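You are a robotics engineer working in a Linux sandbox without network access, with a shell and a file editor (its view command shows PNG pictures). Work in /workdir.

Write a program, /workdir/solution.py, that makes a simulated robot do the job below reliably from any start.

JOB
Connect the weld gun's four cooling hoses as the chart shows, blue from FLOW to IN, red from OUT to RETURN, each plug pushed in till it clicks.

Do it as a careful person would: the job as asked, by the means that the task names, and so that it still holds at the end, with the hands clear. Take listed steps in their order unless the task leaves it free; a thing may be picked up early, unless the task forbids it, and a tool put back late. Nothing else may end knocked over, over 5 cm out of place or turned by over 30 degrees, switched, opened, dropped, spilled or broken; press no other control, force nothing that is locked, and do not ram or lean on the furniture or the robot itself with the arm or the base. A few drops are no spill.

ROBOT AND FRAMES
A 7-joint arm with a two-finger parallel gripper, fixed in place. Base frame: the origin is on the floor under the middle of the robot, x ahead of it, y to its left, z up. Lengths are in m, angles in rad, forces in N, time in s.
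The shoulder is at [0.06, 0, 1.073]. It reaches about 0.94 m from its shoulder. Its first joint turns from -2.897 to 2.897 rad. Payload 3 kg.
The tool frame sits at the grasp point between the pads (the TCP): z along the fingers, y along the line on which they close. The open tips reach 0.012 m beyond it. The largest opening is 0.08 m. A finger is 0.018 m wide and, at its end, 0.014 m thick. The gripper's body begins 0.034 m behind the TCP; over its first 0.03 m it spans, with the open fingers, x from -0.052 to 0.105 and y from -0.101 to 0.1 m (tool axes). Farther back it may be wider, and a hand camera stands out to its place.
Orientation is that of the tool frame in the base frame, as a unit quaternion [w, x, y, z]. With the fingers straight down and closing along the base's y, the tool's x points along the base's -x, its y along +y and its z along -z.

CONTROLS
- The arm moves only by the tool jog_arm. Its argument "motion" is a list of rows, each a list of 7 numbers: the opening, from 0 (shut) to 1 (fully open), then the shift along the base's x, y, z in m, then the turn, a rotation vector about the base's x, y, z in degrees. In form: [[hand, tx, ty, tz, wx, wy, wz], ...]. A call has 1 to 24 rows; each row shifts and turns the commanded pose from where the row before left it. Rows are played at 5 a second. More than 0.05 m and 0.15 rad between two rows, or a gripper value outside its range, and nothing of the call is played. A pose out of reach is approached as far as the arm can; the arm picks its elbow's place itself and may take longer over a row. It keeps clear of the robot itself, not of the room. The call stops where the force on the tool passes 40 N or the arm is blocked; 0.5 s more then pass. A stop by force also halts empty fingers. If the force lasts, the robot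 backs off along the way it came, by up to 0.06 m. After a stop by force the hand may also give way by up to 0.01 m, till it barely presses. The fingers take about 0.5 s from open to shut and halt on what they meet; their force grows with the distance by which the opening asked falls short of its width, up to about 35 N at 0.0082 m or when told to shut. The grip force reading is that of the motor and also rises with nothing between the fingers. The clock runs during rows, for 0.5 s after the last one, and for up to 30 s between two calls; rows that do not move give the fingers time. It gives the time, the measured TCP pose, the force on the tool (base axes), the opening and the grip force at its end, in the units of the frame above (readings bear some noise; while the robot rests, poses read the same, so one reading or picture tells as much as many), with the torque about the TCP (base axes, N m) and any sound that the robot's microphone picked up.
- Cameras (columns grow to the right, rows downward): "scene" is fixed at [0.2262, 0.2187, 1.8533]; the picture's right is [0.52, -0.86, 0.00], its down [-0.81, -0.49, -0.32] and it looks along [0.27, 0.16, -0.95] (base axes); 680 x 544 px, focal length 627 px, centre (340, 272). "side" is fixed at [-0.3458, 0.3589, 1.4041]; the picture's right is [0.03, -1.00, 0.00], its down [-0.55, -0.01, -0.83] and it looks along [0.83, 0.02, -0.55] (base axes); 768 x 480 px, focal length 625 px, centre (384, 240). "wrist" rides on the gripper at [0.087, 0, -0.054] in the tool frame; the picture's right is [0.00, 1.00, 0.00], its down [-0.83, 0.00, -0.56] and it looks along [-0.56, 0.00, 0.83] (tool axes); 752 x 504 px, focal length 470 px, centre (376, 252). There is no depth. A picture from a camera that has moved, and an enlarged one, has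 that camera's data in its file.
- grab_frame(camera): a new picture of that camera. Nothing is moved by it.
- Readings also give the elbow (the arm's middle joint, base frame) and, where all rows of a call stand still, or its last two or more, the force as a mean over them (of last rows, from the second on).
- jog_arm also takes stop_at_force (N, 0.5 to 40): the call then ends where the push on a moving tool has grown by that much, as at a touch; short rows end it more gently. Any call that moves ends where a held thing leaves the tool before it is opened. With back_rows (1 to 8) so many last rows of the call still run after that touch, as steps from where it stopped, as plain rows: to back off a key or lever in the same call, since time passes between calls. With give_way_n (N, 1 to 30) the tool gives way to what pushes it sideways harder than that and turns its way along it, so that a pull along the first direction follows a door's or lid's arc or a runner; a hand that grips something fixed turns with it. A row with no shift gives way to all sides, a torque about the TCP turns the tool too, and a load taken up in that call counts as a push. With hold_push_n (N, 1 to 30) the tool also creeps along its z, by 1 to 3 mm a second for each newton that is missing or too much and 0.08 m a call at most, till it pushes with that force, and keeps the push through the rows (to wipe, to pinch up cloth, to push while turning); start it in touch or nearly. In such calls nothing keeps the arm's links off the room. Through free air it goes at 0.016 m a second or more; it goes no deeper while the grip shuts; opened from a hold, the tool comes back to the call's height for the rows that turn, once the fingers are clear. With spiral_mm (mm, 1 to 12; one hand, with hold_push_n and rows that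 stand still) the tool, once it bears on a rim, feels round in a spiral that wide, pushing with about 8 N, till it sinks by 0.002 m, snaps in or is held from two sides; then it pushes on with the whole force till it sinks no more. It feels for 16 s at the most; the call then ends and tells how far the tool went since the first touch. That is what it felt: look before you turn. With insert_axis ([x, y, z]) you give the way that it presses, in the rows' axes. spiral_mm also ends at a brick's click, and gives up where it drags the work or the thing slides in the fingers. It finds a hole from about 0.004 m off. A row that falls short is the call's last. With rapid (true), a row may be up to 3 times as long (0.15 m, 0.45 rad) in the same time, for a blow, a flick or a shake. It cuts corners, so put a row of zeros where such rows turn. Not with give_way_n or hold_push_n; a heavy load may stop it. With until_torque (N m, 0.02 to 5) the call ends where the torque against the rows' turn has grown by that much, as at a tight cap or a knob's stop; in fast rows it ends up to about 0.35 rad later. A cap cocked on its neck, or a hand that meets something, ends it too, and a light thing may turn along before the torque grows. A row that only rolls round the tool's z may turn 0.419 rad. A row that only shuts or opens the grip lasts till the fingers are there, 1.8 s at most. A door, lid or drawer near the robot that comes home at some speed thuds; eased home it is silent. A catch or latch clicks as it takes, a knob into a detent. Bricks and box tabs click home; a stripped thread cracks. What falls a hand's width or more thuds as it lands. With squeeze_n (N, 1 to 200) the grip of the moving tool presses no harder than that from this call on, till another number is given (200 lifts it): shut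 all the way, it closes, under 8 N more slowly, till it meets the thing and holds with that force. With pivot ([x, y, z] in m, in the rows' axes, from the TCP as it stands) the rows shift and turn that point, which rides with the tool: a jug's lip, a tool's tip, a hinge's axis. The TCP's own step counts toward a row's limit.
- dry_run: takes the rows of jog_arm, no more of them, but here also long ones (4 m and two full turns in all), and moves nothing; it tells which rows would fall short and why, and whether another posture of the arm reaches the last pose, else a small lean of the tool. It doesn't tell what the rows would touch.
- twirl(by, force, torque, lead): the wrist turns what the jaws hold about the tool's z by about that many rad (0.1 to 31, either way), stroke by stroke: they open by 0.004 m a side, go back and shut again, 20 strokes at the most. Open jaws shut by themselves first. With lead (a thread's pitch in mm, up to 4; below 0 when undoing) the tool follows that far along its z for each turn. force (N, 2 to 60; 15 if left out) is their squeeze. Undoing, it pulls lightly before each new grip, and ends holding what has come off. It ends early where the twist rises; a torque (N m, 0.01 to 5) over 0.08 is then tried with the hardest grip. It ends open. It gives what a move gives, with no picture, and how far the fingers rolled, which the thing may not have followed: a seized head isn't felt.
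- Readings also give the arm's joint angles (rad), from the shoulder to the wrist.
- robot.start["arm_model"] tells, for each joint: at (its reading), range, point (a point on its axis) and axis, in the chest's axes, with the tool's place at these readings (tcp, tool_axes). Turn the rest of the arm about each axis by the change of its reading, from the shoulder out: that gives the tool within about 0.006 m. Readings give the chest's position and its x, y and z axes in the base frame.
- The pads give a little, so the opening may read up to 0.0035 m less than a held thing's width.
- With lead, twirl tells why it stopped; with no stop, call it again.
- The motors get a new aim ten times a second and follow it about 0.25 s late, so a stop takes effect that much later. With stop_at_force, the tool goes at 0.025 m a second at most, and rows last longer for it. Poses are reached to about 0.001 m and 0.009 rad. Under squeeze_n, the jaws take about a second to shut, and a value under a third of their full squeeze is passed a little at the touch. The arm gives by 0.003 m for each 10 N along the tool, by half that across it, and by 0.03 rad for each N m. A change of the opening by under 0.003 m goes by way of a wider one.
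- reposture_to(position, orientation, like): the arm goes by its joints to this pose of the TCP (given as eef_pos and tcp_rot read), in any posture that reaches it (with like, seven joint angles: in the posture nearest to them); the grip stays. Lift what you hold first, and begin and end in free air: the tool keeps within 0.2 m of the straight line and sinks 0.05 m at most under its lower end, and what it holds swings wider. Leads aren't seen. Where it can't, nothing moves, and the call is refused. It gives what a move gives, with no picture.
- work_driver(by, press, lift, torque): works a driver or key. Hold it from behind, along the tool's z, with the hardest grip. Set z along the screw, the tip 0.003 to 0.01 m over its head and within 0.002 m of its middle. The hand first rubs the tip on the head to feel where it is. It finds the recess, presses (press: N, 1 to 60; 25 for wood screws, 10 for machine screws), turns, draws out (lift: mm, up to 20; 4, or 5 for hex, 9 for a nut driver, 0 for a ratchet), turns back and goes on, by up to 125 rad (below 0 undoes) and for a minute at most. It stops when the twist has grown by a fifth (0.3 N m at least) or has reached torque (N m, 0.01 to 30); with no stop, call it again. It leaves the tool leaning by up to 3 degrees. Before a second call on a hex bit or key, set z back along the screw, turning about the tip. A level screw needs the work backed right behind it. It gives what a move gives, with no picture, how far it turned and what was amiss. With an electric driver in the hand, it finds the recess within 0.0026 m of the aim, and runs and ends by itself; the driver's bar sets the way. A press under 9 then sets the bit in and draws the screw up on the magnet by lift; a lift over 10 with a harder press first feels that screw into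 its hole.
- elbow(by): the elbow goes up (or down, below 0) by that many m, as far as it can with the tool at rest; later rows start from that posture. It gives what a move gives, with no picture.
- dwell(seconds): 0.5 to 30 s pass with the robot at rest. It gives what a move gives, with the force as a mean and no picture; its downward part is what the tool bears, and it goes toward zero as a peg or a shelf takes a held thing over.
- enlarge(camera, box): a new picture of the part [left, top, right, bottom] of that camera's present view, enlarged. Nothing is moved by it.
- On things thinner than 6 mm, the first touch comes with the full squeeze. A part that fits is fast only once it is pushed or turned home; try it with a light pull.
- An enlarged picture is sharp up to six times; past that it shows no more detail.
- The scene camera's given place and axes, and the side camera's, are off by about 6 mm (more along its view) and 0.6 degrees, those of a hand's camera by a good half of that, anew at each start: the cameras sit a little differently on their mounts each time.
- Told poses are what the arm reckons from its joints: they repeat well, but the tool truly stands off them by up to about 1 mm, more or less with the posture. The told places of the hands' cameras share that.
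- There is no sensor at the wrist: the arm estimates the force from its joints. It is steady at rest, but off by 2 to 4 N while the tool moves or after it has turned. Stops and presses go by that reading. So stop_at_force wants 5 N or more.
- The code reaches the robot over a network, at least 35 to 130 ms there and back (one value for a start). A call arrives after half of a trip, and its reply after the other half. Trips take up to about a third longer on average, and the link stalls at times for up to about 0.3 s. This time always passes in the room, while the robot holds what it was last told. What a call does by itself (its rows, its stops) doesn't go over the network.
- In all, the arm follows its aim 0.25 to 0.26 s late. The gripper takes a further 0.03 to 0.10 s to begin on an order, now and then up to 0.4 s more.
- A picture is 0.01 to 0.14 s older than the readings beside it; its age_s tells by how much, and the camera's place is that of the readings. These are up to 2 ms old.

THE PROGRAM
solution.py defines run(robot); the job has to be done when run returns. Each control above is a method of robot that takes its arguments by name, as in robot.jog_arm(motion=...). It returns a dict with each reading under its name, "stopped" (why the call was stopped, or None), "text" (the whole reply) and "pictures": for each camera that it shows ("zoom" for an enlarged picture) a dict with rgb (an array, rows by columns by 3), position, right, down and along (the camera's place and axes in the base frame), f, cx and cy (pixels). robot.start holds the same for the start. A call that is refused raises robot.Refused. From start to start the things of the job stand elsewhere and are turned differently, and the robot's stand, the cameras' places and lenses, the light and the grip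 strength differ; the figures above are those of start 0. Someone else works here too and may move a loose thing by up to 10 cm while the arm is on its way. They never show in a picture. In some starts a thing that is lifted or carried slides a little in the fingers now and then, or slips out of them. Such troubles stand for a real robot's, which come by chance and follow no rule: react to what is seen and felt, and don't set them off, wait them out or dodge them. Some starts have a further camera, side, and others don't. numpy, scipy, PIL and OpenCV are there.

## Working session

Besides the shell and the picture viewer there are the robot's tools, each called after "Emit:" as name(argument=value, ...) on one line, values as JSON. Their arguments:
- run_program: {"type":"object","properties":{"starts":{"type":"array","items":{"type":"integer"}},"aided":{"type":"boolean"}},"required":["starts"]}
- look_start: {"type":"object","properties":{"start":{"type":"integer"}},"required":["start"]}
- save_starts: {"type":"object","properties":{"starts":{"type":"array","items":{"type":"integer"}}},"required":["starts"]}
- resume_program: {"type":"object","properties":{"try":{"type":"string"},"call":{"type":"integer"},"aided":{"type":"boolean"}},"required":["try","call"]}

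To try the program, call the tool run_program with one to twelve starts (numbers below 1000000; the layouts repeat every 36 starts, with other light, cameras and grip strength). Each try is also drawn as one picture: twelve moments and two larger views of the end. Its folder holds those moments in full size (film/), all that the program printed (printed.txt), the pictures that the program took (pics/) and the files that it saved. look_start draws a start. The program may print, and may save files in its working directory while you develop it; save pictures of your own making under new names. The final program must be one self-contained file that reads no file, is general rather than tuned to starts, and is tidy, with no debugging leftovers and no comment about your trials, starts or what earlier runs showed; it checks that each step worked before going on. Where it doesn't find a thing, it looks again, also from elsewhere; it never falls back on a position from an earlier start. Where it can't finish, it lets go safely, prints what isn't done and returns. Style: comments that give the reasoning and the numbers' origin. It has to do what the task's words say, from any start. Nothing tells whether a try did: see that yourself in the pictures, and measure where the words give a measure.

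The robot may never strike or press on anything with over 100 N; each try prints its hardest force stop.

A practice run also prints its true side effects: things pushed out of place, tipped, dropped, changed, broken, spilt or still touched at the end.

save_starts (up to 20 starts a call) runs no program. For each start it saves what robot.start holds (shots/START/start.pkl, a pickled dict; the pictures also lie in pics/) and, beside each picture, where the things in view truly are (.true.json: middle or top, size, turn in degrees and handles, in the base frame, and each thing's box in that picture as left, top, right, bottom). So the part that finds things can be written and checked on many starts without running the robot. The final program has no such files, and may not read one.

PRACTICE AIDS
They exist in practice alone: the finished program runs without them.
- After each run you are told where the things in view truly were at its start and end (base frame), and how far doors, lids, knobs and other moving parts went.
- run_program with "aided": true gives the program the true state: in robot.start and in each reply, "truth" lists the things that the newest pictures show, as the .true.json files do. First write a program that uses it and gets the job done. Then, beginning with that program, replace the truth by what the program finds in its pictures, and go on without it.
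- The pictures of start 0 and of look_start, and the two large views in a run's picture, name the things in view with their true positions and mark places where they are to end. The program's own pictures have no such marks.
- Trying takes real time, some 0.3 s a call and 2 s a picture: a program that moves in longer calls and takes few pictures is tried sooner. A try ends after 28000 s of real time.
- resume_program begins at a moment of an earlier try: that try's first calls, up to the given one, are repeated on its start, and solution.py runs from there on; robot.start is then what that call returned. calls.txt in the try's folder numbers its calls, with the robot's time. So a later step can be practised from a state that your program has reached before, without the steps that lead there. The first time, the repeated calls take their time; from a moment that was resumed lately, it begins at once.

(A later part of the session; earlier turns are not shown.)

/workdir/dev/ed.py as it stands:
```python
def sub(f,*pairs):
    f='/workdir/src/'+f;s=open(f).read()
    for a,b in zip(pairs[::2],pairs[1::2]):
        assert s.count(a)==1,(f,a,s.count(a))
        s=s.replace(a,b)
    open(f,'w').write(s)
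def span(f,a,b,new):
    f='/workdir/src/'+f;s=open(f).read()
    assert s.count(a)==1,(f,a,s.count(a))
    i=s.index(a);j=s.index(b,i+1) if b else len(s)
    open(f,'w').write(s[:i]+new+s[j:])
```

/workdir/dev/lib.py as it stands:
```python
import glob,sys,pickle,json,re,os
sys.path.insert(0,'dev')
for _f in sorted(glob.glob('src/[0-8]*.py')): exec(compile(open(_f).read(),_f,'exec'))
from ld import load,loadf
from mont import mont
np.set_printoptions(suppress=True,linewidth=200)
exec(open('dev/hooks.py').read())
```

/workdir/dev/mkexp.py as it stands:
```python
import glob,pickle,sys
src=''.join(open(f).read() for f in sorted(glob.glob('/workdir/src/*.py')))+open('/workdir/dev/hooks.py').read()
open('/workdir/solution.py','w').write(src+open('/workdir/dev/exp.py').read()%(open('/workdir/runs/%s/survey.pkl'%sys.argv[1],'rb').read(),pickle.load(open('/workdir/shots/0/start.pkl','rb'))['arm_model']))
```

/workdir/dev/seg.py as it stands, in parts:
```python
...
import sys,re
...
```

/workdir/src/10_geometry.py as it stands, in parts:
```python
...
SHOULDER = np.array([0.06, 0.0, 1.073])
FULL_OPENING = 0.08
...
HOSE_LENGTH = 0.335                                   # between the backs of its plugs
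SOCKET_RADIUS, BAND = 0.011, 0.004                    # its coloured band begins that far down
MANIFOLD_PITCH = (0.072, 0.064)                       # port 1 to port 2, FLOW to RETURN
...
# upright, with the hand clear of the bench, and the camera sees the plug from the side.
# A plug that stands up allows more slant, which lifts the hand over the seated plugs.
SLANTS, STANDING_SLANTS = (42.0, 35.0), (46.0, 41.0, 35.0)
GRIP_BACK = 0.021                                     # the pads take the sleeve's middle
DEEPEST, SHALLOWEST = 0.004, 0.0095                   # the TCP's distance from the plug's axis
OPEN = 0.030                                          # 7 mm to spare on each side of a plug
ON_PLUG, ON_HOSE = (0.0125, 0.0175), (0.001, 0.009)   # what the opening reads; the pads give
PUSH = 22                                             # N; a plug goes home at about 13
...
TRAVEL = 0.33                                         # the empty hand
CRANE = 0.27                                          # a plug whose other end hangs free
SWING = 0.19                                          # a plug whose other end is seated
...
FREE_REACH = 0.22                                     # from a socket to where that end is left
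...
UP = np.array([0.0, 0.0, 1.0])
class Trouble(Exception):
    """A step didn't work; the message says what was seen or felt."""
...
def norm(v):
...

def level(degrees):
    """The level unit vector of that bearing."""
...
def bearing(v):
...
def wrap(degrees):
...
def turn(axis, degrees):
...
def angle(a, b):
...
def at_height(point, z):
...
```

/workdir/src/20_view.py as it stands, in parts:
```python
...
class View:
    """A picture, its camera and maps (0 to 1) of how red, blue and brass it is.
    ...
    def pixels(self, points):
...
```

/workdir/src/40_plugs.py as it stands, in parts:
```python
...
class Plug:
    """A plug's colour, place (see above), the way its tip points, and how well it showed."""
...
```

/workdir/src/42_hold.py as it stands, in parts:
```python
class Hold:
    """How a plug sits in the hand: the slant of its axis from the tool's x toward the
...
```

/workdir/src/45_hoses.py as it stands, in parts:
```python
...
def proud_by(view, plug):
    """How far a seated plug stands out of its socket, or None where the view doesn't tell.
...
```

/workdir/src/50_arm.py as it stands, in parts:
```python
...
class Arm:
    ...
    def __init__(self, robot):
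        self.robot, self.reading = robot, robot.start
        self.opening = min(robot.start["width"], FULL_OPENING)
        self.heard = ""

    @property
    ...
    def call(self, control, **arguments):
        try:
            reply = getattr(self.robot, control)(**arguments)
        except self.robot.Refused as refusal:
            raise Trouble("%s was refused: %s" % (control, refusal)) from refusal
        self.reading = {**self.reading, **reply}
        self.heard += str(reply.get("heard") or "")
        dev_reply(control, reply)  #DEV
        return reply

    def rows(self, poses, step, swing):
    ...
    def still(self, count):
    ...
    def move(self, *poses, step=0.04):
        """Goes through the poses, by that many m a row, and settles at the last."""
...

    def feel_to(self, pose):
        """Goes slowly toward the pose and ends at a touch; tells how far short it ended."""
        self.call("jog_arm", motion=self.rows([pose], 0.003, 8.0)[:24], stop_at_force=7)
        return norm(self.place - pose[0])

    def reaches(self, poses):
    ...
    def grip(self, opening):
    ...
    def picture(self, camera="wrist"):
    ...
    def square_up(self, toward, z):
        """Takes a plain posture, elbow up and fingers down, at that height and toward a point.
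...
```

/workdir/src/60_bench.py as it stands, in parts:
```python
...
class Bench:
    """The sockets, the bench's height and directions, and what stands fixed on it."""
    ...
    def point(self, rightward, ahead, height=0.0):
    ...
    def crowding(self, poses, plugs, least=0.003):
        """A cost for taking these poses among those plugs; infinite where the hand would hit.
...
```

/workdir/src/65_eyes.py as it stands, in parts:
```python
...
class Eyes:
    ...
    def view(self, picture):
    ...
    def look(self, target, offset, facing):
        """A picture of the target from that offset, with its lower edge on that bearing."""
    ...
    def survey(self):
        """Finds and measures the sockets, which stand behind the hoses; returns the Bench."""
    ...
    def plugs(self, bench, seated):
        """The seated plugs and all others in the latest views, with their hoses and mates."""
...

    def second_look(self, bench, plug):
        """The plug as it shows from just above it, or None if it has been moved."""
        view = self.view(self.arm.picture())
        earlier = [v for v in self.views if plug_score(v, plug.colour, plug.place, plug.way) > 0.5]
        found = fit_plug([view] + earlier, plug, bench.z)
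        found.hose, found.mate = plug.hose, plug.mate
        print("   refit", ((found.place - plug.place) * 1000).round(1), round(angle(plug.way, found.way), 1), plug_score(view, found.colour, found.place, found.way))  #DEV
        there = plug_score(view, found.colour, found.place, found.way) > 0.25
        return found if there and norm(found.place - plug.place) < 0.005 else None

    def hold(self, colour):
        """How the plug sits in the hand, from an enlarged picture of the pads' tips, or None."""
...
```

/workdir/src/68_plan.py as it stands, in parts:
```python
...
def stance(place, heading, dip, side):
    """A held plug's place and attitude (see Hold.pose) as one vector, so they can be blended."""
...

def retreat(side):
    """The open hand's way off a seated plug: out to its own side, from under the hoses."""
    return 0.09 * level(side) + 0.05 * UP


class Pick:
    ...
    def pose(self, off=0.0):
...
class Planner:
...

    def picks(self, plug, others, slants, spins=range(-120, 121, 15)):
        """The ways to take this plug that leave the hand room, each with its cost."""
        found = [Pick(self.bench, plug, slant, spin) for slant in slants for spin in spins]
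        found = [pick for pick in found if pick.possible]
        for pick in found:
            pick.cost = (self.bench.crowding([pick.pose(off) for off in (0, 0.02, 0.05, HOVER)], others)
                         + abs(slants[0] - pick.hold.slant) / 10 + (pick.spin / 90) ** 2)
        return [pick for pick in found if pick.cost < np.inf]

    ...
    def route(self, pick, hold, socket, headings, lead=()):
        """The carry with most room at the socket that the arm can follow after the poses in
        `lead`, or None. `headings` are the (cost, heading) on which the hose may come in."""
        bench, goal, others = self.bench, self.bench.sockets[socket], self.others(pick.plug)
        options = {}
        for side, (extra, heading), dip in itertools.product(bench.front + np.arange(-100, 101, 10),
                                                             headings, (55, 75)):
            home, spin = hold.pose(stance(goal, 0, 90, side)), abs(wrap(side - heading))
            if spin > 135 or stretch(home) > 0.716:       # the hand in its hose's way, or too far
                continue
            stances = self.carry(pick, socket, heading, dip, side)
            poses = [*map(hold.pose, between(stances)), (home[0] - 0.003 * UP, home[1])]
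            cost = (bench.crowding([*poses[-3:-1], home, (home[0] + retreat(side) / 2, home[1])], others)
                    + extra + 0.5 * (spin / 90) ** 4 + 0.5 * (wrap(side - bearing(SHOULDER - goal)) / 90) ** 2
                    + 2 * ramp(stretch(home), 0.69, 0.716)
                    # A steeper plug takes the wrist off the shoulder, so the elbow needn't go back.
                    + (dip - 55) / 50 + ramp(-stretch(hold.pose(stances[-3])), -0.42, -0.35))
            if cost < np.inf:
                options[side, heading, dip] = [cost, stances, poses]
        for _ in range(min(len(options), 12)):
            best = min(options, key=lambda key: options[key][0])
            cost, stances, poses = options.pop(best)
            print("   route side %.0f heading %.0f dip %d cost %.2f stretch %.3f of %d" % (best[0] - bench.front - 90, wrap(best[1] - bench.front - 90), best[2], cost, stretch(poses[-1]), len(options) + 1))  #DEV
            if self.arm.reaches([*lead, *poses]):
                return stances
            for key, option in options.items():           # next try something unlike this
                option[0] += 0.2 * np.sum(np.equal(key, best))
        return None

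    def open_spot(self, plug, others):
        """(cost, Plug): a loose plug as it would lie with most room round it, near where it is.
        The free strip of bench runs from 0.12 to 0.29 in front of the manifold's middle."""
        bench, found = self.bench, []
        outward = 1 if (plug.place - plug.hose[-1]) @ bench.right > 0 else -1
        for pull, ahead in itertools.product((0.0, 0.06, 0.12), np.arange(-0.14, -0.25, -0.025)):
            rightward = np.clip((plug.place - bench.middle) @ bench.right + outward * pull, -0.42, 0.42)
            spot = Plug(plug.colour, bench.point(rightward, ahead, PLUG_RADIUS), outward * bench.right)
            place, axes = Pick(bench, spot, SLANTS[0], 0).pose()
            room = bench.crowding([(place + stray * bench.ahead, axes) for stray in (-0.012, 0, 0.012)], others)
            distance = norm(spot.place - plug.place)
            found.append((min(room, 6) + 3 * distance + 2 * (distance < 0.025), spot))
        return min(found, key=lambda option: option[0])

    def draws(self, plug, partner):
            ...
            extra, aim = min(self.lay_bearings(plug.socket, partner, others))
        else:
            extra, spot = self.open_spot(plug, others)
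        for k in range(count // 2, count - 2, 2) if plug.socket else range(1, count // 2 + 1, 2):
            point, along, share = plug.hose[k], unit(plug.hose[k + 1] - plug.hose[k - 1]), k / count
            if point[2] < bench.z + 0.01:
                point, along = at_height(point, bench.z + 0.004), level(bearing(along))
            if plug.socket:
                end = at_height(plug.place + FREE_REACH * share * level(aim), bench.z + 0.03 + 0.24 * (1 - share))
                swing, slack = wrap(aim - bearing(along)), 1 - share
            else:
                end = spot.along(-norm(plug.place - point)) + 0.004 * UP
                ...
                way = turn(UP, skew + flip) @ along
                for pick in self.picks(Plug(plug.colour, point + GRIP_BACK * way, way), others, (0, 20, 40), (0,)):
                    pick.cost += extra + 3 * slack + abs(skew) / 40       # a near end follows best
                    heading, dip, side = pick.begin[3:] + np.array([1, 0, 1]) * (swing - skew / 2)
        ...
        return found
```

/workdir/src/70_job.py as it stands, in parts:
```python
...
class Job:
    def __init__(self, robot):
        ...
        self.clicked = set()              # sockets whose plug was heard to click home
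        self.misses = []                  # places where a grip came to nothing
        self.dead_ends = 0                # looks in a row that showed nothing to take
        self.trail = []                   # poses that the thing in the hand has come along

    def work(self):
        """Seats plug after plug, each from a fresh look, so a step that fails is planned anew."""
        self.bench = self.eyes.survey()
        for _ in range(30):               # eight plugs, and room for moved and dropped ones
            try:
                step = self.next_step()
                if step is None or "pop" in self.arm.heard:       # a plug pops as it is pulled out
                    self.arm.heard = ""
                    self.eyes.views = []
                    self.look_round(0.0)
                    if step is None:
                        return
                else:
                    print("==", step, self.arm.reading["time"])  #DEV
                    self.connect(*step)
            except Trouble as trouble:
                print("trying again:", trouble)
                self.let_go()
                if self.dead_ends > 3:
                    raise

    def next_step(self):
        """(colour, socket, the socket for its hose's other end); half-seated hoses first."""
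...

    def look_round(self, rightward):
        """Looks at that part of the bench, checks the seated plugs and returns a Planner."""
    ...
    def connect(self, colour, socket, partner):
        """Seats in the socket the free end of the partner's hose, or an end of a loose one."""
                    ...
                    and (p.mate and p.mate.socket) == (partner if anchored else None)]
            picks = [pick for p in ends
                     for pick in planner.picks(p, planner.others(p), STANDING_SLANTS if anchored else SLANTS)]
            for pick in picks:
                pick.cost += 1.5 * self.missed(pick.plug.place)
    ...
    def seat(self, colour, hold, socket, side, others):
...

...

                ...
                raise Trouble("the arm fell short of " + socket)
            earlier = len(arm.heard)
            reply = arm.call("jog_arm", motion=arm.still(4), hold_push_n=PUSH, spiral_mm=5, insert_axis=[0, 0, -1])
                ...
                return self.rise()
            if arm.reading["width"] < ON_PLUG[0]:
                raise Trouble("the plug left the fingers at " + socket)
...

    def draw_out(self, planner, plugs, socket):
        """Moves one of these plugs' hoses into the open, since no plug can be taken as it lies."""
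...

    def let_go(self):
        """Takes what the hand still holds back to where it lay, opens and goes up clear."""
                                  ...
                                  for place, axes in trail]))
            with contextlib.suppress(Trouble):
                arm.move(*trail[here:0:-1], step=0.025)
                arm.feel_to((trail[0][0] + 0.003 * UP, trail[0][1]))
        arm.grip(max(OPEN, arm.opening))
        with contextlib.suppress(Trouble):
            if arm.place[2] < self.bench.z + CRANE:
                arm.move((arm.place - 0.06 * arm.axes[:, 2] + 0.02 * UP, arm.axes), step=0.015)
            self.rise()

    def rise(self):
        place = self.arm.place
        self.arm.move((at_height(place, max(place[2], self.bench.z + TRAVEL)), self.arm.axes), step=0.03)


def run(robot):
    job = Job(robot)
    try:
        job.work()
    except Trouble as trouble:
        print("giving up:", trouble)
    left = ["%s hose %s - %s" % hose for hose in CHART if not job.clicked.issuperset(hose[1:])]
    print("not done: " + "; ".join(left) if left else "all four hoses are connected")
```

View /workdir/dev/v.png

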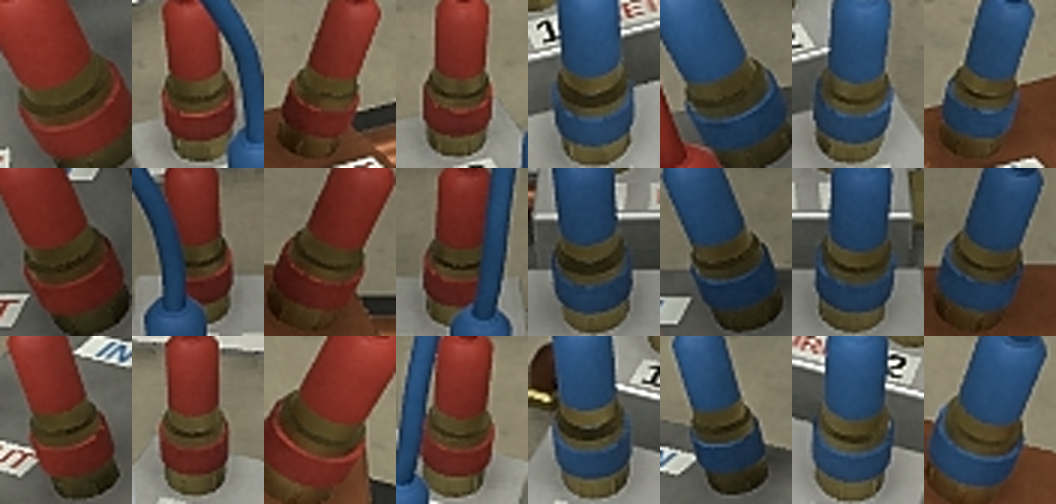

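```bash
cd /workdir && cat > /tmp/e.py <<'E'
exec(open('/workdir/dev/ed.py').read())
sub('10_geometry.py','''# A plug that stands up allows more slant, which lifts the hand over the seated plugs.
SLANTS, STANDING_SLANTS = (42.0, 35.0), (46.0, 41.0, 35.0)
''','''SLANTS = (42.0, 35.0)
''','0.011, 0.004 ','0.011, 0.003 ')
sub('50_arm.py','''    def feel_to(self, pose):
        """Goes slowly toward the pose and ends at a touch; tells how far short it ended."""
        self.call("jog_arm", motion=self.rows([pose], 0.003, 8.0)[:24], stop_at_force=7)
''','''    def feel_to(self, pose):
        """Goes slowly toward the pose and ends at a touch; tells how far short it ended."""
        step = max(0.003, norm(pose[0] - self.place) / 23)
        self.call("jog_arm", motion=self.rows([pose], step, 8.0), stop_at_force=7)
''')
sub('65_eyes.py','''    def second_look(''','''    def proud(self, bench, seated):
        """Those of the seated plugs that stand out of their sockets, seen from low down.
        A plug that is home but leans with its hose reads within about 1 mm."""
        views = []
        for toward in bench.front + np.array([-40, 0, 40]):
            offset = 0.4 * turn(level(toward - 90), 42) @ level(toward)
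            views.append(self.view(self.look(bench.point(0, 0, 0.07), offset, toward + 180)))
        self.arm.square_up(bench.middle, bench.z + TRAVEL)
        gaps = [[gap for gap in (proud_by(v, plug) for v in views) if gap is not None] for plug in seated]
        print("   PROUD", [(p.socket, (np.array(g) * 1000).round(1).tolist()) for p, g in zip(seated, gaps)])  #DEV
        return [plug for plug, found in zip(seated, gaps) if len(found) > 1 and np.median(found) > 0.0013]

    def second_look(''')
sub('68_plan.py','others, slants, spins','others, slants=SLANTS, spins','np.arange(-100, 101, 10),','np.arange(-100, 101, 5),',
'''            cost = (bench.crowding([*poses[-3:-1], home, (home[0] + retreat(side) / 2, home[1])], others)
''','''            cost = (bench.crowding([*poses[-3:-1], home, retreat(home, side, 0.5)], others)
''','''def retreat(side):
    """The open hand's way off a seated plug: out to its own side, from under the hoses."""
    return 0.09 * level(side) + 0.05 * UP
''','''def retreat(pose, side, share=1.0):
    """The open hand's way off a seated plug: out to its own side, from under the hoses."""
    return pose[0] + share * (0.09 * level(side) + 0.05 * UP), pose[1]
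''','''                option[0] += 0.2 * np.sum(np.equal(key, best))''','''                option[0] += 0.2 * np.sum(np.abs(np.subtract(key, best)) < 8)''',
'''    def open_spot(''','''    def way_to_seated(self, plug):
        """(side, poses) that bring the open hand round a plug in its socket, or None."""
        others, options = [p for p in self.plugs if p is not plug], []
        for slant, side in itertools.product((42, 48), self.bench.front + np.arange(-100, 101, 5)):
            home = Hold(slant, DEEPEST).pose(stance(plug.place, 0, 90, side))
            poses = [retreat(home, side, share) for share in (1.0, 0.6, 0.3, 0.0)]
            above = at_height(poses[0][0], self.bench.z + TRAVEL), home[1]
            cost = self.bench.crowding(poses, others) + (wrap(side - bearing(SHOULDER - plug.place)) / 90) ** 2
            options.append((cost, side, [above, *poses]))
        return next(((side, poses) for cost, side, poses in sorted(options, key=lambda option: option[0])
                     if cost < np.inf and self.arm.reaches(poses)), None)

    def open_spot(''')
span('70_job.py','''    def work(self):''','''    def next_step(''','''    def work(self):
        """Seats plug after plug, each from a fresh look, so a step that fails is planned anew."""
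        self.bench = self.eyes.survey()
        for _ in range(30):               # eight plugs, and room for moved and dropped ones
            try:
                step = self.next_step()
                print("==", step, self.arm.reading["time"])  #DEV
                if step is not None:
                    self.connect(*step)
                elif self.inspect():
                    return
            except Trouble as trouble:
                print("trying again:", trouble)
                self.let_go()
                if self.dead_ends > 3:
                    raise
        raise Trouble("too many steps failed")

''')
sub('70_job.py','''            picks = [pick for p in ends
                     for pick in planner.picks(p, planner.others(p), STANDING_SLANTS if anchored else SLANTS)]
''','''            picks = [pick for p in ends for pick in planner.picks(p, planner.others(p))]
''','''        self.misses = []                  # places''','''        self.pressed = set()              # sockets whose plug was pushed home a second time
        self.misses = []                  # places''')
span('70_job.py','''            earlier = len(arm.heard)''','''            if arm.reading["width"] < ON_PLUG[0]:''','''            clicked = self.push()
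            print("   SEAT", socket, ((arm.place + arm.axes @ hold.place - goal) * 1000).round(1), arm.reading.get("the tool went since the first touch"), arm.reading["force"])  #DEV
            if clicked:
                self.clicked.add(socket)
                return self.leave(side)
''')
sub('70_job.py','''    def draw_out(''','''    def push(self):
        """Pushes the held plug down, feeling for the bore; tells whether it clicked and stayed."""
        reply = self.arm.call("jog_arm", motion=self.arm.still(4), hold_push_n=PUSH, spiral_mm=5,
                              insert_axis=[0, 0, -1])
        return "snap" in str(reply.get("heard")).rpartition("pop")[2]

    def leave(self, side):
        arm, self.trail = self.arm, []
        arm.grip(OPEN)
        place, axes = retreat((arm.place, arm.axes), side)
        arm.move((place, axes), step=0.02)
        arm.move((at_height(arm.place, self.bench.z + TRAVEL), axes), step=0.03)

    def inspect(self):
        """Whether all plugs are home. A tug at a hose can draw one out a little without a
        sound; such a one is pushed home again."""
        arm, self.eyes.views = self.arm, []
        planner = self.look_round(0.0)
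        for plug in self.eyes.proud(self.bench, [p for p in planner.plugs if p.socket]):
            way = None if plug.socket in self.pressed else planner.way_to_seated(plug)
            if way is None:
                print("the plug in %s may not be quite home" % plug.socket)
                continue
            self.pressed.add(plug.socket)
            side, poses = way
            print("press", plug.socket, round(side - self.bench.front - 90))  #DEV
            arm.opening = OPEN
            arm.move(*poses[:3], step=0.025)
            if arm.feel_to(poses[-1]) < 0.004 and ON_PLUG[0] < arm.grip(0.0) < ON_PLUG[1]:
                self.push()
            self.leave(side)
            return False
        return True

    def draw_out(''','''                self.trail = []
                return self.let_go()''','''                self.trail = []
                arm.grip(OPEN)
                # A hose that springs back clings to a finger; it comes off on the way back.
                arm.move(*[(place - 0.05 * axes[:, 2], axes) for place, axes in poses[::-1]], step=0.025)
                return self.let_go()''')
span('70_job.py','''        with contextlib.suppress(Trouble):
            if arm.place[2] < self.bench.z + CRANE:''','''def run(robot)''','''        with contextlib.suppress(Trouble):
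            if arm.place[2] < self.bench.z + SWING:
                arm.feel_to((arm.place - 0.06 * arm.axes[:, 2] + 0.02 * UP, arm.axes))
            self.rise_free()

    def rise_free(self):
        """Goes up by feel. A hose that is felt to hang on the fingers is shaken off, with
        them wide open and pointing down."""
        arm = self.arm
        for _ in range(3):
            arm.feel_to((at_height(arm.place, max(arm.place[2], self.bench.z + TRAVEL + 0.05)), arm.axes))
            if not arm.reading["stopped"]:
                return
            print("hooked")  #DEV
            arm.opening = FULL_OPENING
            place = arm.place + 0.05 * level(bearing(arm.reading["force"]))
            axes = turn(np.cross(arm.axes[:, 2], -UP) + 1e-9, angle(arm.axes[:, 2], -UP)) @ arm.axes
            arm.move(*[(place + swing * axes[:, 1], axes) for swing in (0, 0.05, -0.05, 0.05, 0)])


''')
sub('50_arm.py','''        self.heard = ""
''','','''        self.heard += str(reply.get("heard") or "")
''','')
E
python3 /tmp/e.py; cat > dev/exp.py <<'E'

def run(robot):
    s,mt,cast=pickle.loads(%r)
    robot.start0={'arm_model':%r}
    j=Job(robot);j.bench=Bench(s);j.eyes.mount,j.eyes.cast=mt,cast;arm=j.arm
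    if robot.start['time']>700:
        j.clicked=set(s)
        print(j.inspect());print(j.inspect())
    else:
        arm.opening=0;j.let_go();print(arm.reading['force'])
E
python3 dev/mkexp.py 016_start4
```

```text
(no output)
```

Emit:
resume_program(try="016_start4", call=499)

```text
start 4: the program ran to its end; ended at 802 s after 38 calls; force stops 0; side effects: none; picture: runs/019_start4/film.png
truly, at the start (base frame, m): blue hose middle [0.343, 0.449, 0.744]; blue hose plug middle [0.226, 0.587, 0.748], turned -139.0 degrees; blue hose plug middle [0.459, 0.31, 0.748], turned -139.0 degrees; red hose middle [0.305, 0.595, 0.744]; red hose plug middle [0.18, 0.725, 0.748], turned -135.0 degrees; red hose plug middle [0.43, 0.463, 0.748], turned -135.0 degrees; blue hose middle [0.741, 0.271, 0.744]; blue hose plug middle [0.601, 0.384, 0.748], turned -135.0 degrees; blue hose plug middle [0.854, 0.126, 0.748], turned -135.0 degrees; red hose middle [0.632, 0.308, 0.744]; red hose plug middle [0.495, 0.426, 0.748], turned -130.0 degrees; red hose plug middle [0.768, 0.188, 0.748], turned -130.0 degrees
truly, at the end (base frame, m): blue hose middle [0.525, 0.619, 0.91]; blue hose plug middle [0.486, 0.689, 0.831], turned -161.0 degrees; blue hose plug middle [0.554, 0.534, 0.809], turned 103.0 degrees; red hose middle [0.534, 0.606, 0.908]; red hose plug middle [0.444, 0.646, 0.831], turned 158.0 degrees; red hose plug middle [0.6, 0.58, 0.809], turned -168.0 degrees; blue hose middle [0.668, 0.463, 0.909]; blue hose plug middle [0.704, 0.426, 0.815], turned 148.0 degrees; blue hose plug middle [0.605, 0.484, 0.809], turned 41.0 degrees; red hose middle [0.693, 0.477, 0.899]; red hose plug middle [0.65, 0.529, 0.809], turned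 -142.0 degrees; red hose plug middle [0.745, 0.387, 0.815], turned 111.0 degrees
  look 1 call 8
   PROUD [('transformer OUT', [-0.6, -0.2, 0.2]), ('RETURN 1', [0.7, 0.4, 0.4]), ('gun OUT', [0.5, -0.1, -0.4]), ('RETURN 2', [-0.5, -0.5, -0.1]), ('FLOW 1', [2.0, 2.4, 2.7]), ('transformer IN', [0.5, 1.0]), ('FLOW 2', [-0.2, -0.7, -0.3]), ('gun IN', [-0.2, -1.0, -2.0])]
press FLOW 1 -85
      call 22 781.2 jog_arm  {'out of reach, approached as far as the arm can': 'row 5 (row 5: joint 6 at its end (1 is at the shoulder); short by 0.005 m and 0.0 rad)'} [-0.3, 1.1, 0.4] [0.5071, 0.4786, 0.8588]
False
  look 2 call 31
   PROUD [('transformer OUT', [-0.9, -0.3, 0.3]), ('RETURN 1', [0.8, 0.5, 1.0]), ('gun OUT', [0.9, 0.2, -0.8]), ('RETURN 2', [-0.3, -0.5, -0.4]), ('FLOW 1', [-1.5, -1.0, -0.6]), ('transformer IN', [0.1, 0.9]), ('FLOW 2', [0.0, -1.0, -1.0]), ('gun IN', [-0.2, -0.9, -1.7])]
True
```

Emit:
resume_program(try="016_start4", call=267)

```text
start 4: the program ran to its end; ended at 443 s after 8 calls; force stops 0; side effects: cool blue hose a is still touched; cool blue hose is still touched; picture: runs/020_start4/film.png
truly, at the start (base frame, m): blue hose middle [0.343, 0.449, 0.744]; blue hose plug middle [0.226, 0.587, 0.748], turned -139.0 degrees; blue hose plug middle [0.459, 0.31, 0.748], turned -139.0 degrees; red hose middle [0.305, 0.595, 0.744]; red hose plug middle [0.18, 0.725, 0.748], turned -135.0 degrees; red hose plug middle [0.43, 0.463, 0.748], turned -135.0 degrees; blue hose middle [0.741, 0.271, 0.744]; blue hose plug middle [0.601, 0.384, 0.748], turned -135.0 degrees; blue hose plug middle [0.854, 0.126, 0.748], turned -135.0 degrees; red hose middle [0.632, 0.308, 0.744]; red hose plug middle [0.495, 0.426, 0.748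], turned -130.0 degrees; red hose plug middle [0.768, 0.188, 0.748], turned -130.0 degrees
truly, at the end (base frame, m): blue hose middle [0.517, 0.558, 0.988]; blue hose plug middle [0.435, 0.578, 1.141], turned -81.0 degrees; blue hose plug middle [0.554, 0.535, 0.81], turned 98.0 degrees; red hose middle [0.53, 0.606, 0.91]; red hose plug middle [0.443, 0.646, 0.831], turned 158.0 degrees; red hose plug middle [0.6, 0.58, 0.809], turned -168.0 degrees; blue hose middle [0.741, 0.271, 0.744]; blue hose plug middle [0.601, 0.384, 0.748], turned -135.0 degrees; blue hose plug middle [0.854, 0.126, 0.748], turned -135.0 degrees; red hose middle [0.687, 0.469, 0.901]; red hose plug middle [0.65, 0.529, 0.809], turned -142.0 degrees; red hose plug middle [0.745, 0.387, 0.815], turned 111.0 degrees
      call 3 425.9 jog_arm stopped in row 15: the force on the tool changed by as much as was asked; the commanded po {} [3.6, -0.8, -3.6] [0.3173, 0.5529, 1.0105]
hooked
      call 5 433.8 jog_arm stopped in row 17: the force on the tool changed by as much as was asked; the commanded po {} [3.7, -0.6, -4.9] [0.3641, 0.5425, 1.0756]
hooked
      call 7 439.9 jog_arm stopped in row 12: the force on the tool changed by as much as was asked; the commanded po {} [1.9, -0.3, -6.1] [0.4133, 0.535, 1.1047]
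hooked
[0.1, 0.2, -2.0]
```

```bash
cd /workdir && ls runs/020_start4/film; python3 -c "
import cv2,glob,sys
sys.path.insert(0,'dev');from mont import mont
im=cv2.imread('runs/020_start4/film.png');cv2.imwrite('dev/v.png',im[400:])"
```

```text
00_410s.png
01_410s.png
02_410s.png
03_434s.png
04_434s.png
05_434s.png
06_434s.png
07_434s.png
08_434s.png
09_443s.png
10_443s.png
11_443s.png
```

View /workdir/dev/v.png

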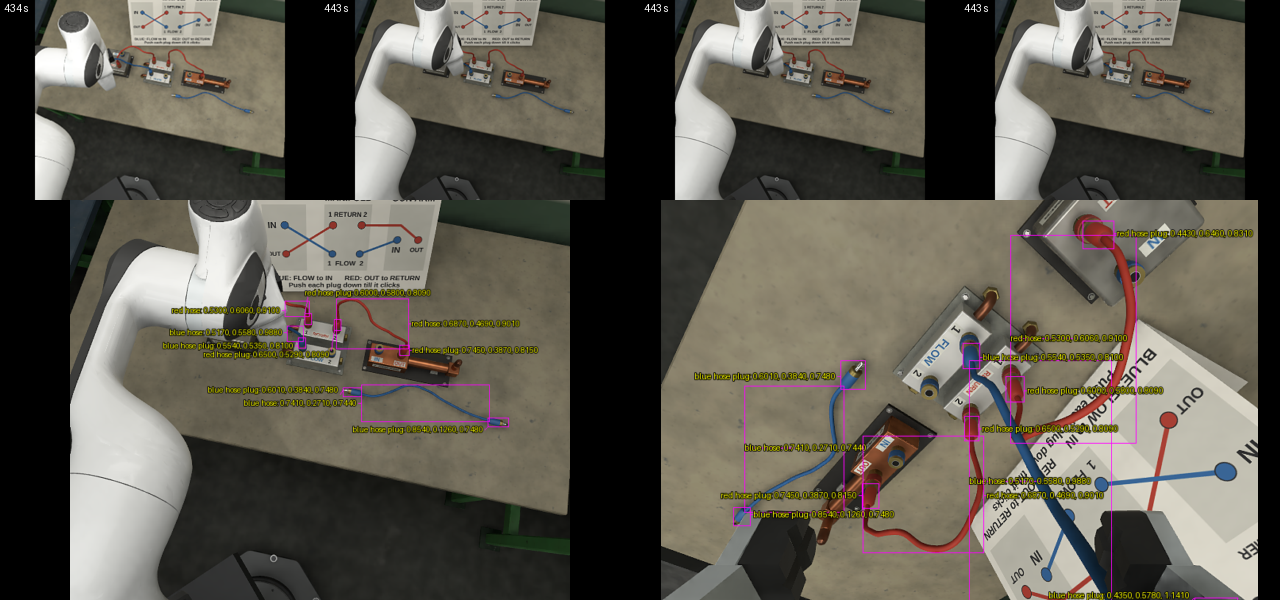

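```bash
cd /workdir && cat > dev/exp.py <<'E'

def run(robot):
    s,mt,cast=pickle.loads(%r)
    robot.start0={'arm_model':%r}
    j=Job(robot);j.bench=Bench(s);j.eyes.mount,j.eyes.cast=mt,cast;arm=j.arm;ims=[]
    v=View(arm.picture('side'))
    def snap():
        c=v.pixels(arm.place-.02*arm.axes[:,2])
        z=arm.call('enlarge',camera='side',box=[int(c[0]-70),int(c[1]-50),int(c[0]+70),int(c[1]+50)])['pictures']['zoom']['rgb']
        ims.append(cv2.resize(z[:,:,::-1],(420,300),interpolation=cv2.INTER_AREA));print(arm.reading['force'])
    arm.opening=0;snap();arm.grip(OPEN);snap()
    arm.feel_to((arm.place - 0.06 * arm.axes[:, 2] + 0.02 * UP, arm.axes));snap()
    arm.feel_to((arm.place + 0.25 * UP, arm.axes));snap()
    arm.grip(0.008);snap()
    arm.grip(0.08);snap()
    cv2.imwrite('m.png',np.vstack([np.hstack(ims[:3]),np.hstack(ims[3:])]))
E
python3 dev/mkexp.py 016_start4
```

```text
(no output)
```

Emit:
resume_program(try="016_start4", call=267)

```text
start 4: the program ran to its end; ended at 430 s after 12 calls; force stops 0; side effects: cool blue hose a is still touched; cool blue hose is still touched; picture: runs/021_start4/film.png
truly, at the start (base frame, m): blue hose middle [0.343, 0.449, 0.744]; blue hose plug middle [0.226, 0.587, 0.748], turned -139.0 degrees; blue hose plug middle [0.459, 0.31, 0.748], turned -139.0 degrees; red hose middle [0.305, 0.595, 0.744]; red hose plug middle [0.18, 0.725, 0.748], turned -135.0 degrees; red hose plug middle [0.43, 0.463, 0.748], turned -135.0 degrees; blue hose middle [0.741, 0.271, 0.744]; blue hose plug middle [0.601, 0.384, 0.748], turned -135.0 degrees; blue hose plug middle [0.854, 0.126, 0.748], turned -135.0 degrees; red hose middle [0.632, 0.308, 0.744]; red hose plug middle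 [0.495, 0.426, 0.748], turned -130.0 degrees; red hose plug middle [0.768, 0.188, 0.748], turned -130.0 degrees
truly, at the end (base frame, m): blue hose middle [0.432, 0.569, 0.943]; blue hose plug middle [0.276, 0.61, 1.018], turned -124.0 degrees; blue hose plug middle [0.553, 0.535, 0.81], turned 94.0 degrees; red hose middle [0.53, 0.606, 0.91]; red hose plug middle [0.443, 0.646, 0.831], turned 158.0 degrees; red hose plug middle [0.6, 0.58, 0.809], turned -168.0 degrees; blue hose middle [0.741, 0.271, 0.744]; blue hose plug middle [0.601, 0.384, 0.748], turned -135.0 degrees; blue hose plug middle [0.854, 0.126, 0.748], turned -135.0 degrees; red hose middle [0.687, 0.469, 0.901]; red hose plug middle [0.65, 0.529, 0.809], turned -142.0 degrees; red hose plug middle [0.745, 0.387, 0.815], turned 111.0 degrees
[2.5, 0.7, -1.8]
[2.6, 0.1, -1.8]
[0.7, 0.6, -1.1]
      call 7 426.4 jog_arm stopped in row 16: the force on the tool changed by as much as was asked; the commanded po {} [3.2, -0.8, -1.9] [0.3192, 0.5521, 1.0147]
[3.2, -0.8, -1.9]
[3.8, -0.3, -1.6]
[1.8, -1.9, -3.2]
```

View /workdir/runs/021_start4/m.png

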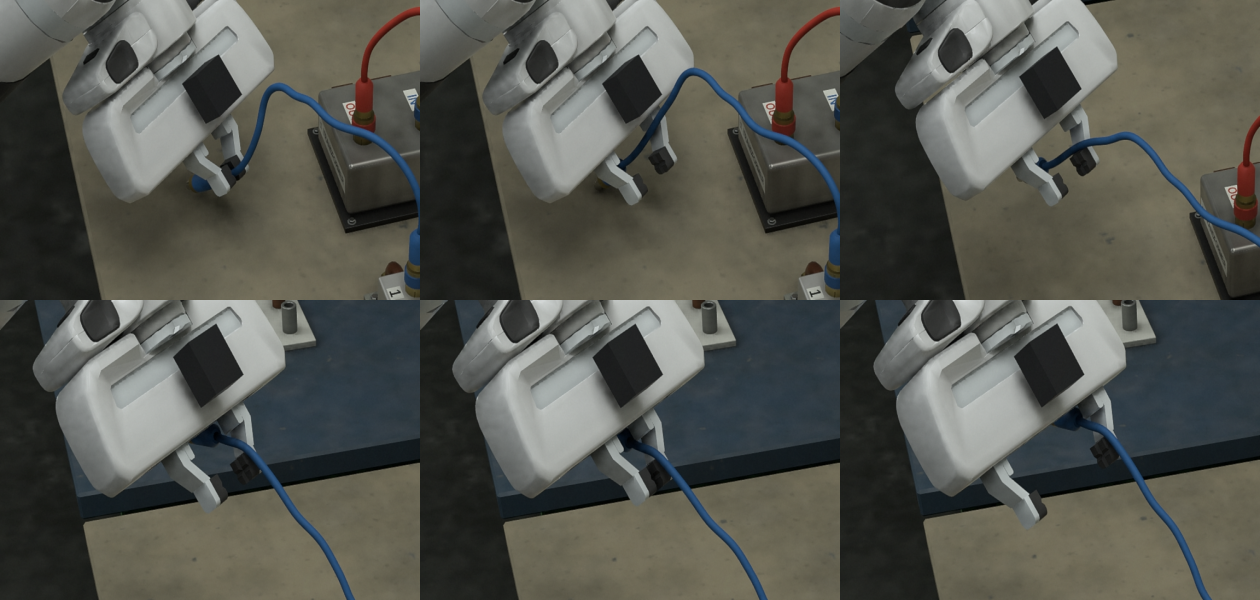

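```bash
cd /workdir && cat > /tmp/e.py <<'E'
exec(open('/workdir/dev/ed.py').read())
sub('68_plan.py','''                end = at_height(plug.place + FREE_REACH * share * level(aim), bench.z + 0.03 + 0.24 * (1 - share))
''','''                # About the arch that a half-seated hose takes by itself, so it springs little.
                end = at_height(plug.place + 0.25 * share * level(aim), bench.z + 0.035 + 0.3 * (1 - share))
''','''                for pick in self.picks(Plug(plug.colour, point + GRIP_BACK * way, way), others, (0, 20, 40), (0,)):
''','''                slants = np.clip(90 - angle(way, -UP) + np.array([0, 20, -20, 40]), -20, 40)
                for pick in self.picks(Plug(plug.colour, point + GRIP_BACK * way, way), others, slants, (0,)):
                    pick.cost += angle(pick.axes[:, 2], -UP) / 20
''')
sub('70_job.py','''            arm.move(*[(place + swing * axes[:, 1], axes) for swing in (0, 0.05, -0.05, 0.05, 0)])
''','''            arm.move(*[(place, turn(UP, twist) @ axes) for twist in (0, 80, -80, 0)])
''')
E
python3 /tmp/e.py; cat > dev/exp.py <<'E'

def run(robot):
    s,mt,cast=pickle.loads(%r)
    robot.start0={'arm_model':%r}
    j=Job(robot);j.bench=Bench(s);j.eyes.mount,j.eyes.cast=mt,cast;arm=j.arm
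    arm.opening=0;j.let_go();print(arm.reading['force'])
E
python3 dev/mkexp.py 016_start4
```

```text
(no output)
```

Emit:
resume_program(try="016_start4", call=267)

```text
start 4: the program ran to its end; ended at 443 s after 7 calls; force stops 0; side effects: none; picture: runs/022_start4/film.png
truly, at the start (base frame, m): blue hose middle [0.343, 0.449, 0.744]; blue hose plug middle [0.226, 0.587, 0.748], turned -139.0 degrees; blue hose plug middle [0.459, 0.31, 0.748], turned -139.0 degrees; red hose middle [0.305, 0.595, 0.744]; red hose plug middle [0.18, 0.725, 0.748], turned -135.0 degrees; red hose plug middle [0.43, 0.463, 0.748], turned -135.0 degrees; blue hose middle [0.741, 0.271, 0.744]; blue hose plug middle [0.601, 0.384, 0.748], turned -135.0 degrees; blue hose plug middle [0.854, 0.126, 0.748], turned -135.0 degrees; red hose middle [0.632, 0.308, 0.744]; red hose plug middle [0.495, 0.426, 0.748], turned -130.0 degrees; red hose plug middle [0.768, 0.188, 0.748], turned -130.0 degrees
truly, at the end (base frame, m): blue hose middle [0.432, 0.476, 0.821]; blue hose plug middle [0.303, 0.39, 0.727], turned -64.0 degrees; blue hose plug middle [0.554, 0.535, 0.81], turned 95.0 degrees; red hose middle [0.53, 0.606, 0.91]; red hose plug middle [0.443, 0.646, 0.831], turned 158.0 degrees; red hose plug middle [0.6, 0.58, 0.809], turned -168.0 degrees; blue hose middle [0.741, 0.271, 0.744]; blue hose plug middle [0.601, 0.384, 0.748], turned -135.0 degrees; blue hose plug middle [0.854, 0.126, 0.748], turned -135.0 degrees; red hose middle [0.687, 0.469, 0.901]; red hose plug middle [0.65, 0.529, 0.809], turned -142.0 degrees; red hose plug middle [0.745, 0.387, 0.815], turned 111.0 degrees
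      call 3 425.9 jog_arm stopped in row 15: the force on the tool changed by as much as was asked; the commanded po {} [3.6, -0.8, -3.6] [0.3173, 0.5529, 1.0105]
hooked
      call 5 436.6 jog_arm  {'heard': 'thud'} [1.3, -0.1, -2.2] [0.3631, 0.5439, 1.0116]
[-0.5, 1.3, -0.7]
```

```bash
cd /workdir && python3 dev/seg.py runs/016_start14 trying; python3 dev/seg.py runs/016_start16 'trying|draw \[221'; python3 dev/seg.py runs/016_start6 'trying|draw '
```

```text
== ('blue', 'FLOW 2', 'gun IN') 378.3
  look 11 call 233
     6 blue [-270  -75    9] head 154 dip -4 sc 0.92 mate 7
     7 blue [  90 -198    7] head -16 dip -0 sc 0.91 mate 6
   picks [(7, 42.0, 0, 2.25), (7, 35.0, 0, 3.82)]
  look 12 call 241
     6 blue [  90 -199    9] head -17 dip -3 sc 0.95 mate 7
     7 blue [-271  -75   10] head 154 dip -4 sc 0.79 mate 6
   picks [(6, 42.0, 0, 2.0), (6, 35.0, 0, 2.7)]
   route side -100 heading 150 dip 55 cost 2.36 stretch 0.518 of 82
   refit [-0.1 -0.  -0.2] 1.4 1.0
   hold 250 slant 39.5 back 20.0 shallow 9.0 y -0.7 res 0.61 0.0151 [ 0.4  0.6  0.1  2.  -1.1  0.9 -0.7]
   route side -100 heading 150 dip 55 cost 2.25 stretch 0.517 of 36
   hold 255 slant 39.7 back 19.7 shallow 8.8 y -0.4 res 0.48 0.015 [ 0.6  0.7 -0.1  1.7  2.7  0.1 -2.7]
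   SEAT FLOW 2 [-1.1  0.2 -0.2] [-0.0008, 0.0004, -0.0051] [3.4, -6.5, 1.6]
trying again: the arm fell short of FLOW 2
== ('red', 'gun OUT', 'RETURN 2') 152.4
  look 5 call 108
     2 red [ -38 -103    9] head 13 dip -4 sc 0.76 end [-380 -168    8]
     3 blue [322 -88   9] head 3 dip -2 sc 0.91 mate 4
     4 blue [ -57 -122    8] head -178 dip 0 sc 0.91 mate 3
     5 blue [ -39 -227    9] head -2 dip -3 sc 0.88 end [-236 -237   68]
   picks []
  look 6 call 116
     2 red [-414 -169    8] head -178 dip -0 sc 0.91 mate 3
     3 red [ -38 -103    9] head 14 dip -3 sc 0.87 mate 2
     4 blue [ -39 -227    9] head -2 dip -2 sc 0.94 mate 6
     5 blue [ -56 -123    9] head -177 dip -2 sc 0.93 mate 7
     6 blue [-419 -229    8] head 178 dip 1 sc 0.92 mate 4
     7 blue [322 -88   8] head 3 dip -1 sc 0.77 mate 5
   picks [(2, 42.0, 0, 2.0), (2, 35.0, 0, 2.7)]
   route side -20 heading 60 dip 55 cost 2.52 stretch 0.581 of 90
   refit [ 0.2  0.1 -0.1] 1.4 1.0
   hold 125 slant 41.4 back 20.7 shallow 7.5 y -0.5 res 0.46 0.0147 [1.2 0.5 0.3 2.1 1.5 0.5 0.8]
   route side -20 heading 60 dip 55 cost 2.50 stretch 0.581 of 90
      dry 126 (row 3: joint 1, 7 at its end (1 is at the shoulder); short by 0.121 m 
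   route side -30 heading 50 dip 75 cost 2.66 stretch 0.554 of 89
      dry 127 (row 3: joint 1, 7 at its end (1 is at the shoulder); short by 0.121 m 
   ... 24
trying again: the plug sits in the hand so that it can't be seated
== ('blue', 'gun IN', 'FLOW 2') 536.4
  look 16 call 333
   picks []
  look 17 call 341
   picks []
draw [221 -94  80] [-36.  56. -36.] [ 201 -127   57] [-75.  56. -75.] 0 1.0694689782253284
== ('red', 'RETURN 1', 'transformer OUT') 64.9
  look 2 call 58
     0 red transformer OUT mate 1
     1 red [  13 -126   12] head -69 dip 40 sc 0.91 mate 0
     2 red [ -17 -159   10] head -13 dip -6 sc 0.91 mate 3
     3 red [-393 -100    9] head 170 dip -3 sc 0.84 mate 2
     4 blue [-100 -196    9] head 1 dip -4 sc 0.92 mate 6
     5 blue [  98 -102   10] head 175 dip -5 sc 0.89 end [ 443 -128    9]
     6 blue [-479 -223    8] head -178 dip 3 sc 0.68 mate 4
   picks [(1, 46.0, 0, 0.0), (1, 46.0, -15, 0.03), (1, 46.0, -30, 0.11), (1, 46.0, 15, 0.34)]
   route side -60 heading 22 dip 55 cost 1.03 stretch 0.516 of 14
   refit [ 0.  -0.2 -0.1] 1.0 1.0
trying again: the fingers shut to 4.8 mm, not on one plug or hose
== ('red', 'gun OUT', 'RETURN 2') 128.0
  look 4 call 101
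     2 red [ -18 -160    9] head -12 dip -6 sc 0.84 end [-359 -105   12]
     3 blue [  97 -102    8] head 175 dip -5 sc 0.91 mate 4
     4 blue [ 478 -131    7] head -6 dip -2 sc 0.87 mate 3
   picks []
  look 5 call 109
     2 red [ -17 -160   10] head -12 dip -6 sc 0.90 mate 3
     3 red [-392 -100    9] head 170 dip -3 sc 0.72 mate 2
     4 blue [-479 -223    9] head -177 dip -2 sc 0.91 mate 7
     5 blue [  98 -102   10] head 175 dip -5 sc 0.88 mate 6
     6 blue [ 478 -131    7] head -6 dip -2 sc 0.87 mate 5
     7 blue [-100 -196    9] head 2 dip -3 sc 0.85 mate 4
   picks [(3, 35.0, 0, 1.32)]
   route side -20 heading 60 dip 55 cost 2.15 stretch 0.604 of 78
      dry 111 (row 7: joint 7 at its end (1 is at the shoulder); short by 0.12
   route side -20 heading 50 dip 55 cost 2.57 stretch 0.604 of 77
      dry 112 (row 7: joint 7 at its end (1 is at the shoulder); short by 0.12
   ... 24
draw [ -66 -149    4] [-38.   0. -38.] [  -7 -185   12] [-31.   0. -31.] 0 0.7271522021492948
```

```bash
cd /workdir && python3 dev/looks.py runs/016_start16 0.7 16; grep -B22 -A1 "^== ('blue', 'gun IN', 'FLOW 2') 536" runs/016_start16/log.txt | grep -v " end \[" | cut -c1-130 | tail -14
```

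```text
  look 14 call 298
   picks []
  look 15 call 306
     6 blue [ -46 -120    9] head 168 dip -4 sc 0.93 mate 7
     7 blue [ 329 -167    9] head -4 dip -3 sc 0.80 mate 6
   picks [(7, 42.0, 0, 2.0), (7, 35.0, 0, 2.7)]
   route side -190 heading 150 dip 55 cost 3.47 stretch 0.539 of 82
   refit [-0.2  0.4  0. ] 1.3 1.0
   hold 315 slant 40.3 back 21.1 shallow 7.6 y 0.3 res 0.35 0.0147 [ 0.4  0.5 -0.1  2.2 -1.5  0.6 -0.7]
   route side -190 heading 150 dip 55 cost 3.61 stretch 0.542 of 66
   hold 320 slant 41.2 back 19.4 shallow 7.7 y -0.3 res 0.28 0.0147 [-1.2 -1.1  2.   1.9  0.2  0.9  1.8]
   SEAT FLOW 2 [ 0.4  0.8 -1.1] [0.0, 0.0004, -0.0199] [-1.9, 0.1, 7.0]
== ('blue', 'gun IN', 'FLOW 2') 536.4
  look 16 call 333
```

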